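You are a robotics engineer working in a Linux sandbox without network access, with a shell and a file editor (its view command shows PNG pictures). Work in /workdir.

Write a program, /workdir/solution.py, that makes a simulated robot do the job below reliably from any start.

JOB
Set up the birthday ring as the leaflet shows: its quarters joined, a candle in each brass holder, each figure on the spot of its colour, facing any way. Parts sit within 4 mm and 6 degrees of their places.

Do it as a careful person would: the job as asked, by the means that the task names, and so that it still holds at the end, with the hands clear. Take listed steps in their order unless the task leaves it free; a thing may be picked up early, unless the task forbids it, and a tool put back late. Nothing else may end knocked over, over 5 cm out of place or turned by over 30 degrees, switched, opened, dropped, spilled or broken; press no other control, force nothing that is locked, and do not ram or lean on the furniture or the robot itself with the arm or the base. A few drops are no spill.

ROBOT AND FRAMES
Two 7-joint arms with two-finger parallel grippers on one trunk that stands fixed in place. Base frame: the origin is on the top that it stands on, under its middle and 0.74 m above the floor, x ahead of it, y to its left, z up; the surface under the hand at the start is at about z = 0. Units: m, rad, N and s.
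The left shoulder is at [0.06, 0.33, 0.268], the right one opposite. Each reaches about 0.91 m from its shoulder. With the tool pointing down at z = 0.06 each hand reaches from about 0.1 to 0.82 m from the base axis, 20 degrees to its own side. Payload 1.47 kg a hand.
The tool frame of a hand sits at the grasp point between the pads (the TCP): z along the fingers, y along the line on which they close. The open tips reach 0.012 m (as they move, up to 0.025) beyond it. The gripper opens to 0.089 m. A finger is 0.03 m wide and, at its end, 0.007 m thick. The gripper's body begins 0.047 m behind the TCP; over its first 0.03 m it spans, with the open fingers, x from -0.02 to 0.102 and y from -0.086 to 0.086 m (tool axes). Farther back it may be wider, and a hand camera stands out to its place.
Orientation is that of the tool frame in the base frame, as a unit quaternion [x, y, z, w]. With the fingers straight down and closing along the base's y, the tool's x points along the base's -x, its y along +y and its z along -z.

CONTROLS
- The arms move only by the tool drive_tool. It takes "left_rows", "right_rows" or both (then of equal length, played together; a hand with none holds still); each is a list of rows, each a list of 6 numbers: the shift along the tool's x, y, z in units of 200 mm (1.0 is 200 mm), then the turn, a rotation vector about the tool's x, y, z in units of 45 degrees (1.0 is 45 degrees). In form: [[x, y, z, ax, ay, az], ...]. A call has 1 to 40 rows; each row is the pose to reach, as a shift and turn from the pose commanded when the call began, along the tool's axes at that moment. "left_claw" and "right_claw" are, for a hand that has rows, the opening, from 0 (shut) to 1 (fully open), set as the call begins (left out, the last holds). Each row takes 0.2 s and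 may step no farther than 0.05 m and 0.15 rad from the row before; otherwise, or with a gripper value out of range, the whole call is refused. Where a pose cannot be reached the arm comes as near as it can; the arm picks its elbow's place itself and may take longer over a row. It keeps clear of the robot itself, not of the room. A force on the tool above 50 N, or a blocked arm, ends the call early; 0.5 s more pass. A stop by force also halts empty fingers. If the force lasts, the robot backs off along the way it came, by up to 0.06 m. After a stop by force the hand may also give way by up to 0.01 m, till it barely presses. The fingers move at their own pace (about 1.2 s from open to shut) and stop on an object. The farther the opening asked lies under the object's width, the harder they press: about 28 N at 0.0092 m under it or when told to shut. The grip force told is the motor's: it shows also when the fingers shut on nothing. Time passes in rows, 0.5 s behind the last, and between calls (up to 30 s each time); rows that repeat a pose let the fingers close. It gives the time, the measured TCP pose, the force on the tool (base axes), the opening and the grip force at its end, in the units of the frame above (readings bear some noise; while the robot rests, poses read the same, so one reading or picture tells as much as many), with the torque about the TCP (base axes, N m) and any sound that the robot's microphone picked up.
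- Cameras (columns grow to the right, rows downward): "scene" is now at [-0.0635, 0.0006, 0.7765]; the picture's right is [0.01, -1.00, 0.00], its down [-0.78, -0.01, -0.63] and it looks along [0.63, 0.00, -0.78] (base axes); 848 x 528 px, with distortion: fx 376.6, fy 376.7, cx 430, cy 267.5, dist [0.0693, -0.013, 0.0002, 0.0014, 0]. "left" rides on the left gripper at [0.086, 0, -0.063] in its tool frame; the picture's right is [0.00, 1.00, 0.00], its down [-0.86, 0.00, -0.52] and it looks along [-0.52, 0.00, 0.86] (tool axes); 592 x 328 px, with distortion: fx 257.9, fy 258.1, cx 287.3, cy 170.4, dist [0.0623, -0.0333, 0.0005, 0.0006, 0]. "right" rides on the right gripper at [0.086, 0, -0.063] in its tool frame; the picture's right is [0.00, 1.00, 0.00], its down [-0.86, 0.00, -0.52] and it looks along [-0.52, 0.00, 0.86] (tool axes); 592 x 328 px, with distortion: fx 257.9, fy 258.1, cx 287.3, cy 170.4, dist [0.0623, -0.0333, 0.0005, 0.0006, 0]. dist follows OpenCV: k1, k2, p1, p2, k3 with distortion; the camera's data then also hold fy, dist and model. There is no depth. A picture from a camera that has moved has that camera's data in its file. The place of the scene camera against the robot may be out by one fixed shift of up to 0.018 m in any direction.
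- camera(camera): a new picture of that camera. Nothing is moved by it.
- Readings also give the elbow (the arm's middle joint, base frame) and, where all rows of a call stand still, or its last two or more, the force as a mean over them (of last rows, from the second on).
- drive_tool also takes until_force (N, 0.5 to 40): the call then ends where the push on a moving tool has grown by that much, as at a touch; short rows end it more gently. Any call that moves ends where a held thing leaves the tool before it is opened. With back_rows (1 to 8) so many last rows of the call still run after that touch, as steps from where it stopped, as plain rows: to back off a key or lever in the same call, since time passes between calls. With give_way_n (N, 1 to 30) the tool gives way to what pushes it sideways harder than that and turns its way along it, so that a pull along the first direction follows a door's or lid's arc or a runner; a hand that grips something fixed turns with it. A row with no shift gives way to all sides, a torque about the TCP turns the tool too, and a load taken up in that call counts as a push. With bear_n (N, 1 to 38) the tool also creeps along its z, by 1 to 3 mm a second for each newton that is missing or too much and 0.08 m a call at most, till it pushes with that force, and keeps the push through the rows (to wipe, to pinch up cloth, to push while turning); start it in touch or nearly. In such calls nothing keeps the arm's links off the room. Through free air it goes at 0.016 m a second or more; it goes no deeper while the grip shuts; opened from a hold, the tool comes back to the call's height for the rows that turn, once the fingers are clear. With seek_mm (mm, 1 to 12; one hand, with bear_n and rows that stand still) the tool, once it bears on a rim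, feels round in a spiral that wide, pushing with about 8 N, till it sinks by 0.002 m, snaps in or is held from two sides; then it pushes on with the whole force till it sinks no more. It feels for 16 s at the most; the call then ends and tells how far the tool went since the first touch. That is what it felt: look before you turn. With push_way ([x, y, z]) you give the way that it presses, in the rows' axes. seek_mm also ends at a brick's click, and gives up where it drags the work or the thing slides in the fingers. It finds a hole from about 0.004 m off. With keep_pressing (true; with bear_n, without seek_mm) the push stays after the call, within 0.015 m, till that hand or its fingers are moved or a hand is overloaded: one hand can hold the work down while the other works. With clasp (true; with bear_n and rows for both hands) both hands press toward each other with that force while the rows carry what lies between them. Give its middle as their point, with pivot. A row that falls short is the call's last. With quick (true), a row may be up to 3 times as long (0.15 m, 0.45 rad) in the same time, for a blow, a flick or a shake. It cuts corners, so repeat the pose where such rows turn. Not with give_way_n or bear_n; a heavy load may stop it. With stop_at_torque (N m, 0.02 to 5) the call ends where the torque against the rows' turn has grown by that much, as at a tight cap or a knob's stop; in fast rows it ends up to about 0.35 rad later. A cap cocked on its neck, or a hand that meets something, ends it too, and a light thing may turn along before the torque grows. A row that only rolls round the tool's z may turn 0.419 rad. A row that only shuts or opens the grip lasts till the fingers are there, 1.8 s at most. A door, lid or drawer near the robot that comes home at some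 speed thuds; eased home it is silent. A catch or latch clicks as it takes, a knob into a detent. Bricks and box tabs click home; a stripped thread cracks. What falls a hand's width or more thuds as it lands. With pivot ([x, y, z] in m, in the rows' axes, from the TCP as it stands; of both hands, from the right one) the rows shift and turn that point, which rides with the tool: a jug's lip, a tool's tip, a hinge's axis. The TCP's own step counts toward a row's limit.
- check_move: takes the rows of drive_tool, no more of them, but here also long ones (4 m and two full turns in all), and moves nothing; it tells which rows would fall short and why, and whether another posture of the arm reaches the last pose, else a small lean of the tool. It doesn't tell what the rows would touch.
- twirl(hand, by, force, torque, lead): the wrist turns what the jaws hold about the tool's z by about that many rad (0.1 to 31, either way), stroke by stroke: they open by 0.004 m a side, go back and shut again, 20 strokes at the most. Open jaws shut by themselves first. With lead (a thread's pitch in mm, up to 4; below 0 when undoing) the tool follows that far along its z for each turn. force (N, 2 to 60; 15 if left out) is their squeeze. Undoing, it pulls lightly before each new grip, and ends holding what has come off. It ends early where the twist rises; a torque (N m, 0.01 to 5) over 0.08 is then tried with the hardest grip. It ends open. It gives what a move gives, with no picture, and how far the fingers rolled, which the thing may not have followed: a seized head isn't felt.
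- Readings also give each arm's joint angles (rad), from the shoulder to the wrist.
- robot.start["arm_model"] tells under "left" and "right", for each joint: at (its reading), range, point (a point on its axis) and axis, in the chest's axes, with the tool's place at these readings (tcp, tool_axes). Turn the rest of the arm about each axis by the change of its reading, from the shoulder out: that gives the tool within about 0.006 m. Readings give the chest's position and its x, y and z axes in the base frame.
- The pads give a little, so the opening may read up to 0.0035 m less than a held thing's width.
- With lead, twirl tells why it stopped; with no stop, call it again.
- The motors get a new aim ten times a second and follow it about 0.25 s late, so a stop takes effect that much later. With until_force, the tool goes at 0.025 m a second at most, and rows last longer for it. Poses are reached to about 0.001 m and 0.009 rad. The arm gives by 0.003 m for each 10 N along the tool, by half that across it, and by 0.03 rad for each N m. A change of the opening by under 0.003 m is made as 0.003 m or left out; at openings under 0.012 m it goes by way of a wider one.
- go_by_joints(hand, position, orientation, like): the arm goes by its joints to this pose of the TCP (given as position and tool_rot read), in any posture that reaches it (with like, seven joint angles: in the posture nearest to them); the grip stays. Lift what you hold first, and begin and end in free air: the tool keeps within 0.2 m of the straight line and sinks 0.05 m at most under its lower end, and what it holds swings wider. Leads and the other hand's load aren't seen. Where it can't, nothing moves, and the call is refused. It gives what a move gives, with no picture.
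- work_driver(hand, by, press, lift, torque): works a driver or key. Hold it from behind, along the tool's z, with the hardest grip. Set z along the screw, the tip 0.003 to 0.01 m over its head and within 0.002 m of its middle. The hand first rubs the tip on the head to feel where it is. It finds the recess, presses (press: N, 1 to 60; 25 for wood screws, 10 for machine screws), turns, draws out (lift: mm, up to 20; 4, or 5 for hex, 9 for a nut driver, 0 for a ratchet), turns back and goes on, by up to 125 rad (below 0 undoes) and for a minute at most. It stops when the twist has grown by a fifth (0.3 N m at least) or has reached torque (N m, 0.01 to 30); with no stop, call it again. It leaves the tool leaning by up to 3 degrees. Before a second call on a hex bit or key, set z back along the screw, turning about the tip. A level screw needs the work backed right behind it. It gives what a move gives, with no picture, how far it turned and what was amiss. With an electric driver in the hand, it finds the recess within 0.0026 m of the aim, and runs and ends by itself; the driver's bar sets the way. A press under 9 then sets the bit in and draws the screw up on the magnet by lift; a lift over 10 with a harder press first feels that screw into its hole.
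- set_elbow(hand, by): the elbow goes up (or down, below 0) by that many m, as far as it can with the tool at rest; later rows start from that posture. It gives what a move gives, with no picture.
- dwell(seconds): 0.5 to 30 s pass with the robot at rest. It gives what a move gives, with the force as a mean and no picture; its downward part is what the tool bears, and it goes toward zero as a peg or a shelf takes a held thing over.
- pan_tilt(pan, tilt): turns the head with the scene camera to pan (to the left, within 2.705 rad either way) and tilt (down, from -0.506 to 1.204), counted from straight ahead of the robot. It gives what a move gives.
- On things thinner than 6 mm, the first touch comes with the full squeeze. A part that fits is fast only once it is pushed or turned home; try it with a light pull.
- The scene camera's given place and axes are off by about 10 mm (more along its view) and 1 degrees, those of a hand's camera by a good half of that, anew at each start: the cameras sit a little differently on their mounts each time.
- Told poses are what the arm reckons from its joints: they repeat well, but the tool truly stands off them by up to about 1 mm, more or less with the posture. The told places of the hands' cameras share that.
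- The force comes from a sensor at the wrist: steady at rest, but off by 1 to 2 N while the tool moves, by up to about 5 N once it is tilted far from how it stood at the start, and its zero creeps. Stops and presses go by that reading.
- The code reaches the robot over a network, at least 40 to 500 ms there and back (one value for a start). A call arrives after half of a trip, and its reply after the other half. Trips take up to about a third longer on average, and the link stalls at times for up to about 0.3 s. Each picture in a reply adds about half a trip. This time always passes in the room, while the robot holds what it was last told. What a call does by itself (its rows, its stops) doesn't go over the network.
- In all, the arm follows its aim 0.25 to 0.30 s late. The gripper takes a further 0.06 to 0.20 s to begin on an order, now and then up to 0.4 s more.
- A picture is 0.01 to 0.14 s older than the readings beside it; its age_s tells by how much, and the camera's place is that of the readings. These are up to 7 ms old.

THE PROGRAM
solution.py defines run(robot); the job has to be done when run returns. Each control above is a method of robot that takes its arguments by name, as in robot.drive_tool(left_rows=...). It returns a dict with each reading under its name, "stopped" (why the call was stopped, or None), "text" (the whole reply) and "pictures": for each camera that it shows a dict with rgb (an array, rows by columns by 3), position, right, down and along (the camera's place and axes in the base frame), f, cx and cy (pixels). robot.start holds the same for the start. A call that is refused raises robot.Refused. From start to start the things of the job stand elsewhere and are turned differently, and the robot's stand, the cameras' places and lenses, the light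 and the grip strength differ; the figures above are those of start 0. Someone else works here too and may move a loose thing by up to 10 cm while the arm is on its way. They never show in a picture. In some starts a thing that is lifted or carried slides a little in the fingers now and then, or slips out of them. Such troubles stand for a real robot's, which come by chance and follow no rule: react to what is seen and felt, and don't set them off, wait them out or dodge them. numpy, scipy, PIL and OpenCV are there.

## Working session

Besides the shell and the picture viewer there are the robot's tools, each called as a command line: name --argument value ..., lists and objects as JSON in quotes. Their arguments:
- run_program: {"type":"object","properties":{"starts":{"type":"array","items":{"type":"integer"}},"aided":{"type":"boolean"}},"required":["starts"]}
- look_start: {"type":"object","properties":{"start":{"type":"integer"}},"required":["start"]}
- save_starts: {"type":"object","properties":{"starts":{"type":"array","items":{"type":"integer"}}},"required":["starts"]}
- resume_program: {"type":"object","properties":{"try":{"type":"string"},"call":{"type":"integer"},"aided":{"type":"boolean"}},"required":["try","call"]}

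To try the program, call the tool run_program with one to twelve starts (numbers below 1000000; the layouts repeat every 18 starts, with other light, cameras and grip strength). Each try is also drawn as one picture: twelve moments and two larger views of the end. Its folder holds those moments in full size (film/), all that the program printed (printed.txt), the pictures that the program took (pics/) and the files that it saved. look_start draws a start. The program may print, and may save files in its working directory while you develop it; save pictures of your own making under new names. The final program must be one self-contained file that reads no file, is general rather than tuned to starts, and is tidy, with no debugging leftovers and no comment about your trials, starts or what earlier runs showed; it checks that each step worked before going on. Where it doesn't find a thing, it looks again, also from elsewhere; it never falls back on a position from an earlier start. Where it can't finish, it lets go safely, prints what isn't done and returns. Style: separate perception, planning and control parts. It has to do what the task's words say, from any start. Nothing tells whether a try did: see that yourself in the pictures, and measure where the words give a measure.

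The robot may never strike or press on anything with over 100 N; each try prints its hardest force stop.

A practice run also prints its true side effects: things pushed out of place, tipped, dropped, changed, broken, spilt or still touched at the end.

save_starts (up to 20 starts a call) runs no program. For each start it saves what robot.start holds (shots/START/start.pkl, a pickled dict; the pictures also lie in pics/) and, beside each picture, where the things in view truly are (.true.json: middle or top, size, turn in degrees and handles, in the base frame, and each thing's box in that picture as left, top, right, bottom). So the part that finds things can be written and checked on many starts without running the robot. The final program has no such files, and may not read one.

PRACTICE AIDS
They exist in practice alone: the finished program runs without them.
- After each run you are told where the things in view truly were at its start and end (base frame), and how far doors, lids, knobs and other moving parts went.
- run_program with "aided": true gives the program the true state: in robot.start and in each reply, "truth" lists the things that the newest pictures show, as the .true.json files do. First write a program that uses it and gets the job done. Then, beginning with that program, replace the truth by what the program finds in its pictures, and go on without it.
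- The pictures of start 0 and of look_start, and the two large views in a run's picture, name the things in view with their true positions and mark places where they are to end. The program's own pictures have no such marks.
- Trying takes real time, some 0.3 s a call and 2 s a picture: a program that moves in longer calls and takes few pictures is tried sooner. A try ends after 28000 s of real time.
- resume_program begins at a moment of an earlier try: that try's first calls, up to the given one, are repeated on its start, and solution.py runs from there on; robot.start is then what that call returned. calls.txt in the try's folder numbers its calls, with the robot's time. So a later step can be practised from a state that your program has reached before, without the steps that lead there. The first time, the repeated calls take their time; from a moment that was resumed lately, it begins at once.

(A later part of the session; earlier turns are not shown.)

View /workdir/v/a.png

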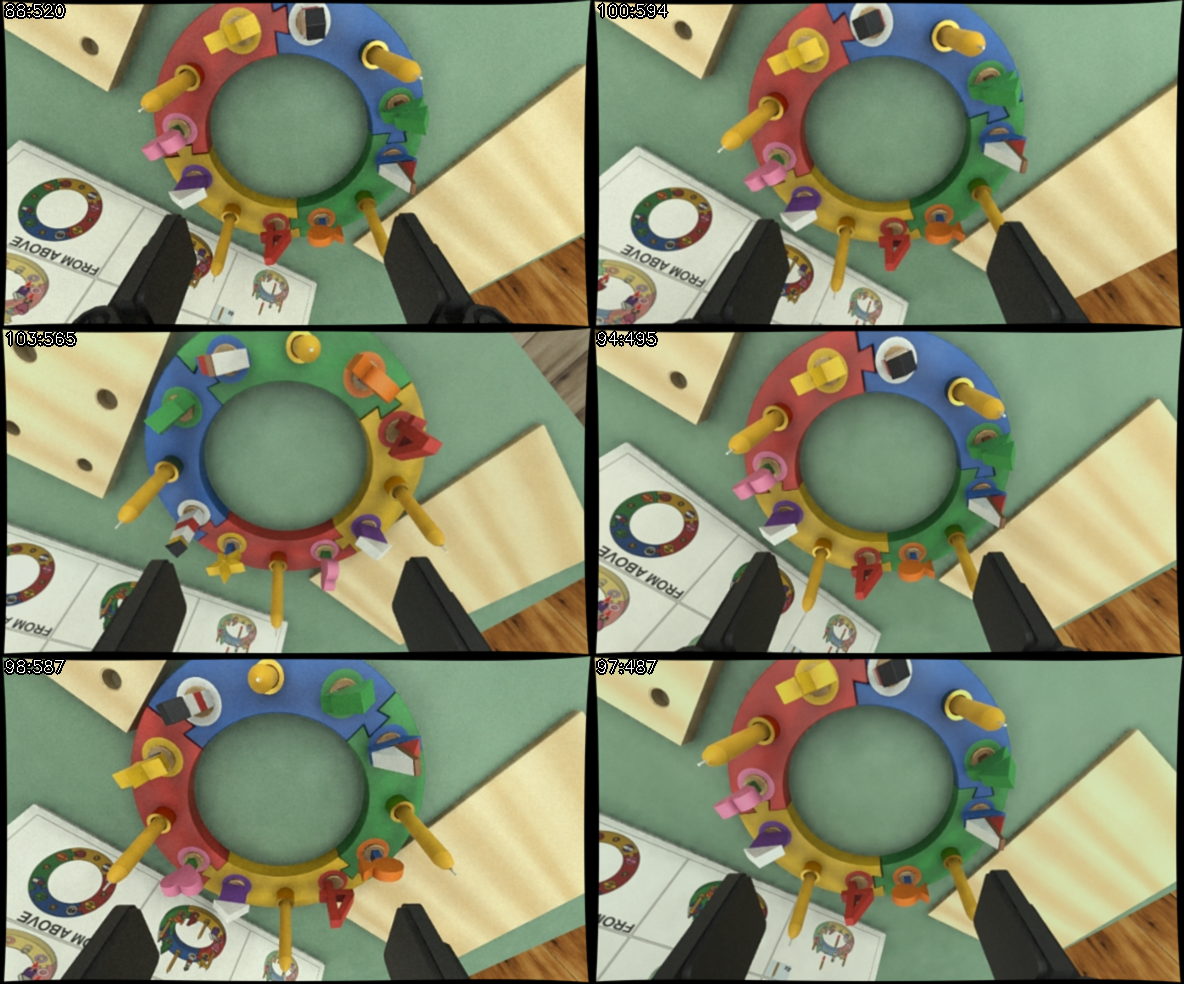

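```bash
cd /workdir && ls && wc -l src/*.py && cat build.py
```

```text
bak
boot.py
build.py
cal0.pkl
cal0.py
cal1.pkl
cal1.py
cals.pkl
core.py
dev.py
dv.py
e1.py
log.txt
meas.py
mk_arm.py
mont.py
pics
pv.py
rec.py
replay.py
run_survey.py
runs
shots
sm.py
solution.py
src
start0
sub.py
t1.py
t10.py
t11.py
t12.py
t13.py
t14.py
t15.py
t16.py
t17.py
t18.py
t19.py
t2.py
t20.py
t21.py
t22.py
t23.py
t24.py
t25.py
t26.py
t27.py
t28.py
t29.py
t3.py
t30.py
t31.py
t32.py
t33.py
t34.py
t35.py
t36.py
t37.py
t38.py
t39.py
t4.py
t40.py
t41.py
t42.py
t5.py
t6.py
t7.py
t8.py
t9.py
t_all.sh
t_cal.py
t_find.py
t_leaf.py
t_model.py
t_plan.py
t_planall.sh
train.py
util.py
v
x_arm.py
x_cnt.py
x_exit.py
x_ins.py
    22 src/a_head.py
   517 src/b_geom.py
    49 src/c_colours.py
   332 src/d_view.py
   140 src/e_search.py
   191 src/f_scene.py
    80 src/g_grasp.py
   223 src/h_space.py
   313 src/i_plan.py
   165 src/k_arm.py
   147 src/l_look.py
   185 src/m_handle.py
   157 src/n_job.py
  2521 total
"""python build.py [extra.py ...] [RUN:CALL] : concatenates src/*.py (and extras; RUN:CALL embeds a snapshot to resume from)"""
import sys,glob,pickle,base64
core=''.join(open(f).read() for f in sorted(glob.glob('/workdir/src/*.py')))
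open('/workdir/core.py','w').write(core)
extra=''
for a in sys.argv[1:]:
    if ':' in a:
        run,call=a.split(':'); snaps=pickle.load(open(f'/workdir/runs/{run}/snaps.pkl','rb'))
        snap=[s for s in snaps if s['call']==int(call)][0]
        extra+=f"import base64\n_STATE = _pickle.loads(base64.b64decode({base64.b64encode(pickle.dumps(snap))!r}))\n"
    else: extra+=open(a).read()
open('/workdir/solution.py','w').write(core+extra)
```

```bash
cd /workdir && cat src/a_head.py src/b_geom.py src/c_colours.py
```

```text
"""Sets up the wooden birthday ring in the order of its leaflet.

The file has five parts: geometry (models of the parts and of the robot),
perception (colours, pose fitting, search), planning (grasps, free space, the
ring's site), control (guarded moves, pick, insert) and the job itself.
Lengths are in metres and angles in radians, but outlines are given in mm.
"""
import itertools
from dataclasses import dataclass, field
from functools import lru_cache

import cv2
import numpy as np
from scipy import ndimage
from scipy.spatial import ConvexHull
from scipy.spatial.transform import Rotation

MM = 1e-3
DEG = np.pi / 180
UP = np.array([0.0, 0.0, 1.0])
NOWHERE = np.empty((0, 3))


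# =============================================================================
# Geometry: poses
# =============================================================================

def rotation(vector):
    """Rotation matrix of a rotation vector."""
    return cv2.Rodrigues(np.asarray(vector, float))[0]


def rotation_vector(matrix):
    return Rotation.from_matrix(matrix).as_rotvec()


def rot_x(angle):
    return rotation([angle, 0, 0])


def rot_y(angle):
    return rotation([0, angle, 0])


def rot_z(angle):
    return rotation([0, 0, angle])


def pose(position=(0, 0, 0), axes=None):
    """A 4 x 4 pose from a position and a rotation matrix."""
    result = np.eye(4)
    result[:3, 3] = position
    if axes is not None:
        result[:3, :3] = axes
    return result


def inverse(T):
    return pose(-T[:3, :3].T @ T[:3, 3], T[:3, :3].T)


def apply(T, points):
    return np.asarray(points) @ T[:3, :3].T + T[:3, 3]


def shifted(T, shift):
    return pose(T[:3, 3] + shift, T[:3, :3])


def turned(T, vector, about):
    """The pose turned by a rotation vector about a point."""
    turn = rotation(vector)
    return pose(about + turn @ (T[:3, 3] - about), turn @ T[:3, :3])


def unit(vector):
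    vector = np.asarray(vector, float)
    return vector / (np.linalg.norm(vector, axis=-1, keepdims=True) + 1e-12)


def wrap(angle):
    return (angle + np.pi) % (2 * np.pi) - np.pi


def swing(start, end):
    """The shortest rotation vector that takes one direction to another."""
    axis = np.cross(start, end)
    if np.linalg.norm(axis) < 1e-9 and np.dot(start, end) < 0:
        return np.pi * unit(np.cross(start, [0.6, 0.8, 0.1]))
    return unit(axis) * np.arctan2(np.linalg.norm(axis), np.dot(start, end))


def aligned(T, goal):
    """The pose moved to the goal's place and swung to its axis, without a spin about that."""
    return pose(goal[:3, 3], rotation(swing(T[:3, 2], goal[:3, 2])) @ T[:3, :3])


def line(start, end, step, turn=0.13):
    """Poses in even steps along the straight way from one pose to another."""
    shift, vector = (end - start)[:3, 3], rotation_vector(end[:3, :3] @ start[:3, :3].T)
    count = 1 + int(max(np.linalg.norm(shift) / step, np.linalg.norm(vector) / turn))
    return [pose(start[:3, 3] + share * shift, rotation(share * vector) @ start[:3, :3])
            for share in np.arange(1, count + 1) / count]


def difference(first, second, point):
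    """How far a point moves, and by what angle, between two poses of one thing."""
    motion = second @ inverse(first)
    return np.linalg.norm(apply(motion, point) - point), np.linalg.norm(rotation_vector(motion[:3, :3]))


def tilt_of(T):
    """The angle between a part's axis and the vertical."""
    return np.arccos(np.clip(T[2, 2], -1, 1))


def yaw_of(T):
    return np.arctan2(T[1, 0], T[0, 0])


def polar(radius, angle):
    return np.array([radius * np.cos(angle), radius * np.sin(angle), 0.0])


def tool_axes(azimuth, lean=(0, 0, 0)):
    """Fingers down and the camera towards the azimuth, then leant by a level rotation vector."""
    return rotation(lean) @ rot_z(azimuth) @ np.diag([1.0, -1.0, -1.0])


def azimuth_and_lean(T):
    """The inverse of tool_axes."""
    lean = swing(-UP, T[:3, 2])
    return yaw_of(rotation(-lean) @ T[:3, :3]), lean


SPINS = np.array([pose(axes=rot_z(degrees * DEG)) for degrees in range(0, 360, 15)])


# =============================================================================
# Geometry: shapes as unions of convex solids
# =============================================================================

MATERIALS = ("red", "green", "blue", "yellow", "orange", "pink", "purple", "white", "brass",
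             "bore", "wax", "brown", "wood", "board", "table", "floor", "black", "hole")
MATERIAL = {name: index for index, name in enumerate(MATERIALS)}


class Shape:
    """Convex solids, each given as (material, corners in mm), with samples of edges and faces."""

    def __init__(self, solids, spacing=1.5 * MM, sidedness=1):
        self.sidedness = sidedness
        hulls = [ConvexHull(np.array(corners, float) * MM) for _, corners in solids]
        planes = [np.unique(hull.equations.round(7), axis=0) for hull in hulls]
        self.materials = np.array([MATERIAL[material] for material, _ in solids])
        self.planes = np.concatenate(planes)
        self.first_plane = np.cumsum([0] + [len(block) for block in planes[:-1]])
        self.solid_corners = [hull.points[hull.vertices] for hull in hulls]
        self.corners = np.concatenate(self.solid_corners)
        self.middle = (self.corners.min(0) + self.corners.max(0)) / 2
        self.half_size = self.corners.max(0) - self.middle
        self.radius = np.linalg.norm(self.corners - self.middle, axis=1).max()
        self._sample_edges(hulls, spacing)
        self._sample_faces(hulls, 2 * spacing)
        outline = np.concatenate([self.corners, self.edge_points])
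        cells = np.floor(outline / min(2 * spacing, 5 * MM))
        self.probes = outline[np.unique(cells, axis=0, return_index=True)[1]]

    def _sample_edges(self, hulls, spacing):
        rows = []
        for index, hull in enumerate(hulls):
            normals = hull.equations[:, :3]
            for face, side in itertools.product(range(len(normals)), range(3)):
                other = hull.neighbors[face, side]
                if other < face or normals[face] @ normals[other] > 0.9999:
                    continue
                a, b = hull.points[np.delete(hull.simplices[face], side)]
                count = max(1, round(np.linalg.norm(b - a) / spacing))
                for share in (np.arange(count) + 0.5) / count:
                    rows.append([*(a + share * (b - a)), *unit(b - a),
                                 *normals[face], *normals[other], index])
        rows = np.array(rows)
        points, first, second = rows[:, :3], rows[:, 6:9], rows[:, 9:12]
        material = self.materials[rows[:, 12].astype(int)]
        seam = np.zeros(len(rows), bool)
        for probe in (points + 2e-5 * (first - second), points + 2e-5 * (second - first)):
            seam |= ((self.solid_distances(probe) < 0)
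                     & (self.materials == material[:, None])).any(1)
        self.edge_points, self.edge_tangents = points[~seam], rows[~seam, 3:6]
        self.edge_normals = first[~seam], second[~seam]
        self.edge_materials = material[~seam]

    def _sample_faces(self, hulls, spacing):
        corners = np.concatenate([hull.points[hull.simplices] for hull in hulls])
        normals = np.concatenate([hull.equations[:, :3] for hull in hulls])
        materials = np.repeat(self.materials, [len(hull.simplices) for hull in hulls])
        sides = corners[:, 1:] - corners[:, :1]
        areas = np.cumsum(np.linalg.norm(np.cross(sides[:, 0], sides[:, 1]), axis=1) / 2)
        steps = np.arange(0.5, areas[-1] / spacing ** 2)
        face = np.searchsorted(areas, steps * spacing ** 2)
        shares = np.outer(steps, [0.754877666, 0.569840291]) % 1
        shares = np.where(shares.sum(1, keepdims=True) > 1, 1 - shares, shares)
        points = corners[face, 0] + np.einsum("nk,nkd->nd", shares, sides[face])
        bare = self.solid_distances(points + 2e-5 * normals[face]).min(1) > 0
        self.face_points, self.face_normals = points[bare], normals[face][bare]
        self.face_materials = materials[face][bare]

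    def solid_distances(self, points):
        """For each point and solid a lower bound of their distance, negative inside."""
        heights = points @ self.planes[:, :3].T + self.planes[:, 3]
        return np.maximum.reduceat(heights, self.first_plane, axis=1)

    def distance(self, points, far=0.03):
        """A lower bound of the distance to the nearest point, up to far."""
        points = points[(np.abs(points - self.middle) < self.half_size + far).all(1)]
        return min(far, self.solid_distances(points).min()) if len(points) else far

    def box_distance(self, points):
        """The distance to the nearest point, for a shape that is made of boxes."""
        heights = np.maximum(points @ self.planes[:, :3].T + self.planes[:, 3], 0)
        return np.sqrt(np.add.reduceat(heights ** 2, self.first_plane, axis=1).min())

    def cast(self, origin, directions):
        """For rays in the shape's frame: where each enters (inf if it misses) and the material."""
        slope = (directions @ self.planes[:, :3].T).astype(np.float32)
        height = (self.planes[:, :3] @ origin + self.planes[:, 3]).astype(np.float32)
        slope[slope == 0] = 1e-12
        reach = -height / slope
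        enter = np.maximum.reduceat(np.where(slope < 0, reach, 0), self.first_plane, axis=1)
        leave = np.minimum.reduceat(np.where(slope > 0, reach, np.inf), self.first_plane, axis=1)
        enter[enter >= leave] = np.inf
        depth = enter.min(1)
        return depth, np.where(np.isfinite(depth), self.materials[enter.argmin(1)], -1)


def circle(radius, middle=(0, 0), count=24):
    angles = np.arange(count) * 2 * np.pi / count
    return np.c_[np.cos(angles), np.sin(angles)] * radius + middle


def prism(outline, low, high):
    return [(x, y, z) for x, y in outline for z in (low, high)]


def box(xs, ys, zs):
    return list(itertools.product(xs, ys, zs))


def cutout(outline):
    """A piece of a figure: an outline in x and z, as thick as the figures are."""
    return [(x, y, z) for x, z in outline for y in (-6, 6)]


def taper(low, low_half_width, high, high_half_width):
    return cutout([(-low_half_width, low), (low_half_width, low),
                   (-high_half_width, high), (high_half_width, high)])


# =============================================================================
# Geometry: the parts of the birthday ring
# =============================================================================

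RING_INNER, RING_MIDDLE, RING_OUTER = 85.6 * MM, 110 * MM, 134.4 * MM
RING_HEIGHT, BOARD_HEIGHT = 20 * MM, 9 * MM
PEG_LENGTH = 14 * MM
HOLDER_HEIGHT = 29 * MM
CANDLE_SEAT = 15 * MM
FIGURE_THICKNESS = 12 * MM

# Each quarter's place in the ring, and the spots beside its tenon and beside its socket.
QUARTERS = {"blue": (0, "green", "white"), "red": (90 * DEG, "yellow", "pink"),
            "green": (-90 * DEG, "orange", "blue"), "yellow": (180 * DEG, "purple", "red")}
# The colour of each figure's spot, in the order of the leaflet.
FIGURES = {"star": "yellow", "boat": "blue", "tree": "green", "lighthouse": "white",
           "house": "purple", "four": "red", "heart": "pink", "fish": "orange"}

FURNITURE = ("table", "counter", "leaflet", "peg board", "quarter board")
# The floors of the holes in each kind of thing that has any.
HOLES = {"peg board": np.array(box((-111, -37, 37, 111), (-93, -31, 31, 93), (6,))) * MM,
         "holder": np.array([CANDLE_SEAT * UP]),
         **dict.fromkeys(QUARTERS, np.array([polar(RING_MIDDLE, degrees * DEG) for degrees in (-30, 30, 0)])
                         + (RING_HEIGHT - PEG_LENGTH) * UP)}


def quarter_solids(colour):
    """A quarter about the ring's centre, with x through its middle and the tenon at -45 degrees."""
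    def arc(radius, degrees):
        return polar(radius / MM, degrees * DEG)[:2]

    def at_end(degrees, outline):
        return [rot_z(degrees * DEG)[:2, :2] @ point for point in outline]

    inner, outer = RING_INNER / MM, RING_OUTER / MM
    bounds = np.linspace(-41, 37, 17)
    slices = [[arc(RING_INNER, degrees), arc(RING_OUTER, degrees)] for degrees in bounds]
    outlines = [first + second for first, second in zip(slices, slices[1:])]
    socket_floor = at_end(45, [(inner - 0.9, -12.3), (outer - 0.5, -12.3)])
    outlines += [
        slices[0] + at_end(-45, [(inner, 0.6), (outer, 0.6)]),
        at_end(-45, [(103.6, 0.6), (116.4, 0.6), (119.3, -10.7), (100.7, -10.7)]),
        slices[-1] + socket_floor,
        socket_floor[:1] + at_end(45, [(inner, -0.6), (102.4, -0.6), (99.3, -12.3)]),
        socket_floor[1:] + at_end(45, [(outer, -0.6), (117.6, -0.6), (120.7, -12.3)])]
    solids = [(colour, prism(outline, 0, 20)) for outline in outlines]
    for degrees, spot in zip((-30, 30), QUARTERS[colour][1:]):
        solids.append((spot, prism(circle(17, arc(RING_MIDDLE, degrees), 40), 20, 20.05)))
    for degrees in (-30, 0, 30):
        solids.append(("hole", prism(circle(9, arc(RING_MIDDLE, degrees)), 19, 20.1)))
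    return solids


def figure_solids(name):
    """A figure over the foot of its peg, with x along its width."""
    def star_point(angle):
        corners = [(0, 0), (8.6, -36 * DEG), (20.6, 0), (8.6, 36 * DEG)]
        return cutout([polar(radius, angle + off)[:2] + (0, 45.5) for radius, off in corners])

    def heart_half(side):
        return cutout([*circle(10.5, (8.3 * side, 50)), (0, 25.2)])

    def stem(colour, height):
        return colour, box((-4, 4), (-5.9, 5.9), (17, height))

    bodies = {
        "star": [stem("blue", 38)] + [("yellow", star_point((90 + 72 * k) * DEG)) for k in range(5)],
        "boat": [("blue", taper(17, 12, 29.5, 19.8)), ("brown", taper(29.5, 2, 71, 2)),
                 ("red", cutout([(-2, 33.4), (-16.1, 33.4), (-2, 61.2)])),
                 ("white", cutout([(2, 33.4), (18.7, 33.4), (2, 69)]))],
        "tree": [stem("brown", 27), ("green", taper(27, 18.6, 46, 7)),
                 ("green", taper(46, 13.4, 71, 0))],
        "lighthouse": [("white", taper(17, 12, 32, 9.6)), ("red", taper(32, 9.6, 44, 8.3)),
                       ("white", taper(44, 8.3, 58, 6.8)), ("yellow", taper(58, 5, 66, 5)),
                       ("black", taper(66, 8, 75, 0))],
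        "house": [("purple", taper(17, 14, 43, 14)), ("white", taper(43, 18.4, 61, 0))],
        "four": [("red", box((-9.8, -0.8), (-6, 6), (17, 71))), ("red", taper(31, 18, 39, 18)),
                 ("red", cutout([(-0.8, 71), (-0.8, 56.5), (10, 39), (18, 39)]))],
        "heart": [stem("green", 31), ("pink", heart_half(-1)), ("pink", heart_half(1))],
        "fish": [stem("blue", 31), ("orange", cutout(circle((14.7, 12), (-5.3, 41)))),
                 ("orange", cutout([(7, 41), (20, 29.5), (20, 52.5)]))]}
    return [("wood", prism(circle(7.3), 0, 14)), ("wood", prism(circle(11), 14, 17))] + bodies[name]


def round_solids(name):
    """A holder or a candle over its foot."""
    if name == "holder":
        return [("brass", prism(circle(7.3), 0, 14)), ("brass", prism(circle(10.5), 14, 29)),
                ("bore", prism(circle(7.1), 29, 29.05))]
    return [("wax", prism(circle(6), 0, 80) + prism(circle(4.6), 80, 85.5)
             + prism(circle(1.5), 80, 90))]


def furniture_solids(name):
    """The boards about their middles, the leaflet over its foot, the rest about the table's far left corner."""
    return {
        "table": [("table", box((-900, 0), (-860, 0), (-0.3, 0)))],
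        "counter": [("white", box((-900, -171), (20, 500), (-100, 145))),
                    ("white", box((-900, -152), (3, 500), (145, 170))),
                    ("black", box((-900, -152), (75, 500), (170, 600)))],
        "leaflet": [("white", [(x, y, z) for x, z in ((0, 0), (-150, 270), (-150, 0)) for y in (-215, 215)])],
        "quarter board": [("board", box((-149, 149), (-114, 114), (0, 9)))],
        "peg board": [("board", box((-139, 139), (-118, 118), (0, 20)))]
        + [("hole", prism(circle(8, hole / MM, 12), 19, 20.1)) for hole in HOLES["peg board"][:, :2]]}[name]


@lru_cache(maxsize=None)
def shape_of(kind):
    if kind in FURNITURE:
        return Shape(furniture_solids(kind), 4 * MM if "board" in kind else 10 * MM)
    if kind in QUARTERS:
        return Shape(quarter_solids(kind), 2 * MM)
    return Shape(figure_solids(kind)) if kind in FIGURES else Shape(round_solids(kind), sidedness=0)


@dataclass(eq=False)
class Part:
    """A part of the set: its kind, its pose (None while it is lost) and whether it is in place."""
    kind: str
    T: np.ndarray = None
    placed: bool = False
    last_seen: np.ndarray = None

    def forget(self):
        self.last_seen, self.T, self.placed = self.middle, None, False

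    @property
    def shape(self):
        return shape_of(self.kind)

    @property
    def middle(self):
        return apply(self.T, self.shape.middle)

    @property
    def upright(self):
        return tilt_of(self.T) < 20 * DEG

    def offsets(self, points, inset=0):
        """The level ways to points from the nearest places of the box round this thing, less an inset."""
        local, half = apply(inverse(self.T), points) - self.shape.middle, self.shape.half_size - inset
        return (local - np.clip(local, -half, half)) * (1, 1, 0) @ self.T[:3, :3].T


# =============================================================================
# Geometry: the robot
# =============================================================================

MAX_GAP = 0.0888
PAD_HALF_WIDTH = 15.5 * MM
CAMERA_PLACE = np.array([0.086, 0, -0.063])


def fingertip_reach(gap):
    """How far the fingertips lie beyond the TCP; the linkage swings them out as they close."""
    return 0.012 + 0.055 * (np.sqrt(1 - ((gap / 2 - 0.009) / 0.055) ** 2) - 0.764)


@lru_cache(maxsize=None)
def hand_shape(gap_mm, fingers_only=False):
    """The gripper, its camera and the flange in the tool frame, at an opening in whole mm."""
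    tip, half = fingertip_reach(gap_mm * MM) / MM, gap_mm / 2
    solids = []
    for side in (-1, 1):
        def slab(half_width, outline):
            return [(x, side * y, z) for x in (-half_width, half_width) for y, z in outline]

        pad = [(half, tip - 39), (half + 7, tip - 39), (half, tip - 2), (half + 7, tip - 2)]
        solids += [slab(15.5, pad) + slab(13.5, [(half, tip), (half + 7, tip)]),
                   slab(8.5, [(half + y, tip - z) for y in (7, 13.5) for z in (8, 42)]),
                   slab(15, [(half + 1, tip - 39), (half + 16, tip - 39), (half + 18, tip - 46),
                             (min(half + 20, 45), -50), (min(half + 2, 30), -50)])]
        if not fingers_only:
            elbow = min(half + 51, half * 0.75 + 55)
            solids.append(slab(10, [(half + 16, tip - 42), (half + 33, tip - 58), (half + 10, -50),
                                    (elbow, -37 - 0.013 * half ** 2), (elbow, -48 - 0.011 * half ** 2),
                                    (50, -62 - 0.55 * half)]))
    if not fingers_only:
        def section(back, front, half_width, z):
            return [(x, y * side, z) for side in (-1, 1) for x, y in (
                (back, half_width - 14), (back + 10, half_width),
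                (front - 10, half_width), (front, half_width - 14))]

        solids += [section(-22, 30, 47, -46) + section(-25, 33, 54, -56)
                   + section(-33, 36, 52, -105) + section(-39, 39, 45, -152),
                   box((-61, -25), (-18, 18), (-121, -81)),
                   [(x, y, z) for x, z in ((71, -78), (90, -99), (112, -86), (100, -64), (86, -66))
                    for y in (-16, 16)],
                   [(x, y, z) for x, z in ((35, -127), (35, -112), (80, -82), (86, -94))
                    for y in (-7, 7)],
                   prism(circle(41, count=12), -200, -150), box((-12, 12), (-55, 55), (-177, -152))]
    return Shape([("black", corners) for corners in solids], 5 * MM)


@lru_cache(maxsize=None)
def upper_arm_shape():
    """The upper arm, with x along it and y towards the trunk, where it bulges."""
    link = [(x, y, side * z) for x, half in ((0, 21), (130, 73), (290, 73)) for side in (-1, 1)
            for y, z in ((-50, half), (85, half), (107, half - 20))]
    return Shape([("white", link), ("white", box((20, 130), (0, 124), (-28, 28)))], 20 * MM)


class Kinematics:
    """One arm's joints, from the model that the robot tells."""
    LEVERS = np.array([0.6, 0.6, 0.45, 0.5, 0.3, 0.3, 0.18])

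    def __init__(self, model, chest):
        self.zero = np.array(model["at"])
        self.limits = np.array(model["range"])
        self.points = np.array(model["point"]) + chest
        self.axes = unit(model["axis"])
        self.tool = pose(np.array(model["tcp"]) + chest,
                         Rotation.from_matrix(np.array(model["tool_axes"]).T).as_matrix())
        self.shoulder, self.sense = self.points[0], np.sign(self.axes[0, 2])
        self.margin = 1.5 * MM

    def forward(self, joints):
        """The tool's pose, and a point on each joint's axis and that axis."""
        turn, shift = np.eye(3), np.zeros(3)
        points, axes = np.empty((7, 3)), np.empty((7, 3))
        for index, change in enumerate(joints - self.zero):
            points[index], axes[index] = turn @ self.points[index] + shift, turn @ self.axes[index]
            turn = turn @ rotation(self.axes[index] * change)
            shift = points[index] - turn @ self.points[index]
        return pose(shift, turn) @ self.tool, points, axes

    def heading(self, position):
        return np.arctan2(*(position - self.shoulder)[1::-1])

    def solve(self, T, joints, swivel=1.0):
        """The nearest joints that reach a pose, as the arm picks them, or None; swivel weighs the upper arm's roll."""
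        joints = np.array(joints, float)
        for _ in range(30):
            reached, points, axes = self.forward(joints)
            turn = cv2.Rodrigues(T[:3, :3] @ reached[:3, :3].T)[0].ravel()
            error = np.r_[T[:3, 3] - reached[:3, 3], 0.3 * turn]
            if np.abs(error).max() < 3e-4:
                return joints
            jacobian = np.c_[np.cross(axes, reached[:3, 3] - points), 0.3 * axes].T
            jacobian[:, 2] *= swivel
            step = jacobian.T @ np.linalg.solve(jacobian @ jacobian.T + 2e-4 * np.eye(6), error)
            step[2] *= swivel
            joints += step * min(1, 0.5 / np.abs(step).max())
        return None

    def posture(self, T):
        """The plain, elbow-up joints for a pose, or None where they come near a limit."""
        heading = self.heading(T[:3, 3])
        azimuth, lean = azimuth_and_lean(T)
        roll = wrap(azimuth - heading)
        joints = np.array([self.sense * heading, 0.3, 0, 1.9, 0, 0.95, -self.sense * roll])
        steps = 1 + int(np.linalg.norm(lean) / (20 * DEG))
        for share in np.arange(1, steps + 1) / steps:
            axes = tool_axes(azimuth, share * lean)
            # The wrist's place is kept while the tool is leant, so that no step is out of reach.
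            position = T[:3, 3] + 0.25 * (axes[:, 2] - T[:3, 2])
            joints = self.solve(pose(position, axes), joints, 0.3)
            if joints is None:
                return None
        return joints if self.at_ease(joints, 0.25) else None

    def rolled(self, T, joints, roll):
        """The joints for a pose with the upper arm at a given roll, which swings the elbow aside; or None."""
        return self.solve(T, np.r_[joints[:2], roll, joints[3:]], 0)

    def at_ease(self, joints, margin):
        """Whether all joints keep this far from their limits and the elbow from being stretched."""
        room = np.minimum(joints - self.limits[:, 0], self.limits[:, 1] - joints)
        return room.min() > margin and joints[3] > 0.4 + margin

    def links(self, joints):
        """The upper arm's pose, and points along the forearm and the wrist."""
        tool, points, axes = self.forward(joints)
        along, inward, flange = unit(points[2] - points[1]), self.sense * axes[1], apply(tool, (0, 0, -0.21))
        return (pose(points[1], np.c_[along, inward, np.cross(along, inward)]),
                np.concatenate([np.linspace(points[3], points[5], 8), np.linspace(points[5], flange, 3)]))

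    def between(self, start, end, step):
        """Postures in even steps from one to another, each of which moves the hand by about so much."""
        count = 1 + int(np.linalg.norm((end - start) * self.LEVERS) / step)
        return np.linspace(start, end, count + 1)[1:]

# =============================================================================
# Perception: colours and views
# =============================================================================

# The materials' colours as clusters of colour_features, in thousandths: the
# mean, and the lower triangle of the covariance's Cholesky root.
COLOURS = (
    ("red", (667, -232, 4511), (128, -20, 108, -47, -13, 215)),
    ("red", (841, -173, 4489), (83, -15, 62, -71, 115, 159)),
    ("green", (-483, -602, 4270), (136, 20, 52, -53, 87, 171)),
    ("green", (-583, -493, 4735), (52, 38, 60, 32, 51, 100)),
    ("blue", (-328, 297, 4235), (144, -72, 54, 85, 50, 194)),
    ("blue", (-385, 380, 4781), (66, -11, 35, -5, -23, 109)),
    ("yellow", (164, -972, 4935), (27, -39, 116, -50, 38, 120)),
    ("yellow", (215, -1113, 4497), (32, -47, 155, -64, -12, 191)),
    ("orange", (445, -629, 4914), (59, -38, 69, -40, 14, 103)),
    ("orange", (562, -787, 4544), (44, -59, 74, -69, 3, 144)),
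    ("pink", (448, 150, 5162), (45, 3, 30, -76, 39, 106)),
    ("pink", (461, 64, 4824), (75, 44, 61, -2, 22, 167)),
    ("purple", (337, 544, 4861), (38, 51, 61, -7, 13, 84)),
    ("purple", (326, 383, 4450), (63, 70, 84, -42, -12, 157)),
    ("white", (-5, -109, 4932), (48, -19, 34, 77, -8, 158)),
    ("white", (-24, -64, 5394), (27, -16, 32, -47, 73, 119)),
    ("brass", (138, -704, 4928), (76, -94, 84, -217, 45, 165)),
    ("brass", (77, -831, 4287), (94, -51, 184, 11, 113, 194)),
    ("brass", (281, -1071, 4476), (37, -33, 72, 11, 35, 166)),
    ("brass", (354, -1817, 4113), (45, -185, 157, -97, 45, 98)),
    ("brass", (1029, -920, 3903), (235, -3, 201, -189, 51, 109)),
    ("brass", (-438, -1230, 3926), (116, -10, 214, 55, 68, 134)),
    ("brass", (-261, -148, 3991), (114, -139, 169, 97, 91, 143)),
    ("brass", (-150, -330, 3780), (90, -90, 80, 8, 8, 230)),
    ("brass", (243, -689, 3556), (100, -118, 103, -83, -26, 240)),
    ("bore", (544, -911, 3324), (82, 118, 276, -67, -186, 79)),
    ("bore", (460, -1400, 3790), (100, -100, 224, -50, -130, 160)),
    ("bore", (330, -1150, 4250), (80, -100, 150, -100, 20, 200)),
    ("wax", (256, -1021, 4674), (32, -8, 54, -61, -13, 118)),
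    ("wax", (225, -854, 4756), (37, -43, 89, -83, -20, 153)),
    ("wax", (222, -940, 4350), (28, -10, 75, -30, -60, 340)),
    ("brown", (252, -324, 4514), (68, -45, 71, -167, 207, 169)),
    ("wood", (162, -339, 4723), (36, -13, 44, -30, 21, 215)),
    ("board", (72, -263, 5232), (29, -17, 30, -45, 45, 117)),
    ("board", (41, -332, 4605), (38, -16, 35, 4, 34, 148)),
    ("table", (-206, -186, 4960), (22, 4, 22, 19, 27, 103)),
    ("table", (-197, -180, 4621), (25, 4, 23, -10, -12, 135)),
    ("floor", (74, -177, 4901), (36, -27, 32, -72, -3, 143)),
    ("black", (-14, -83, 3940), (37, -10, 48, -15, 54, 180)),
    ("black", (-12, -208, 4564), (126, -60, 114, -134, 154, 336)),
)
```

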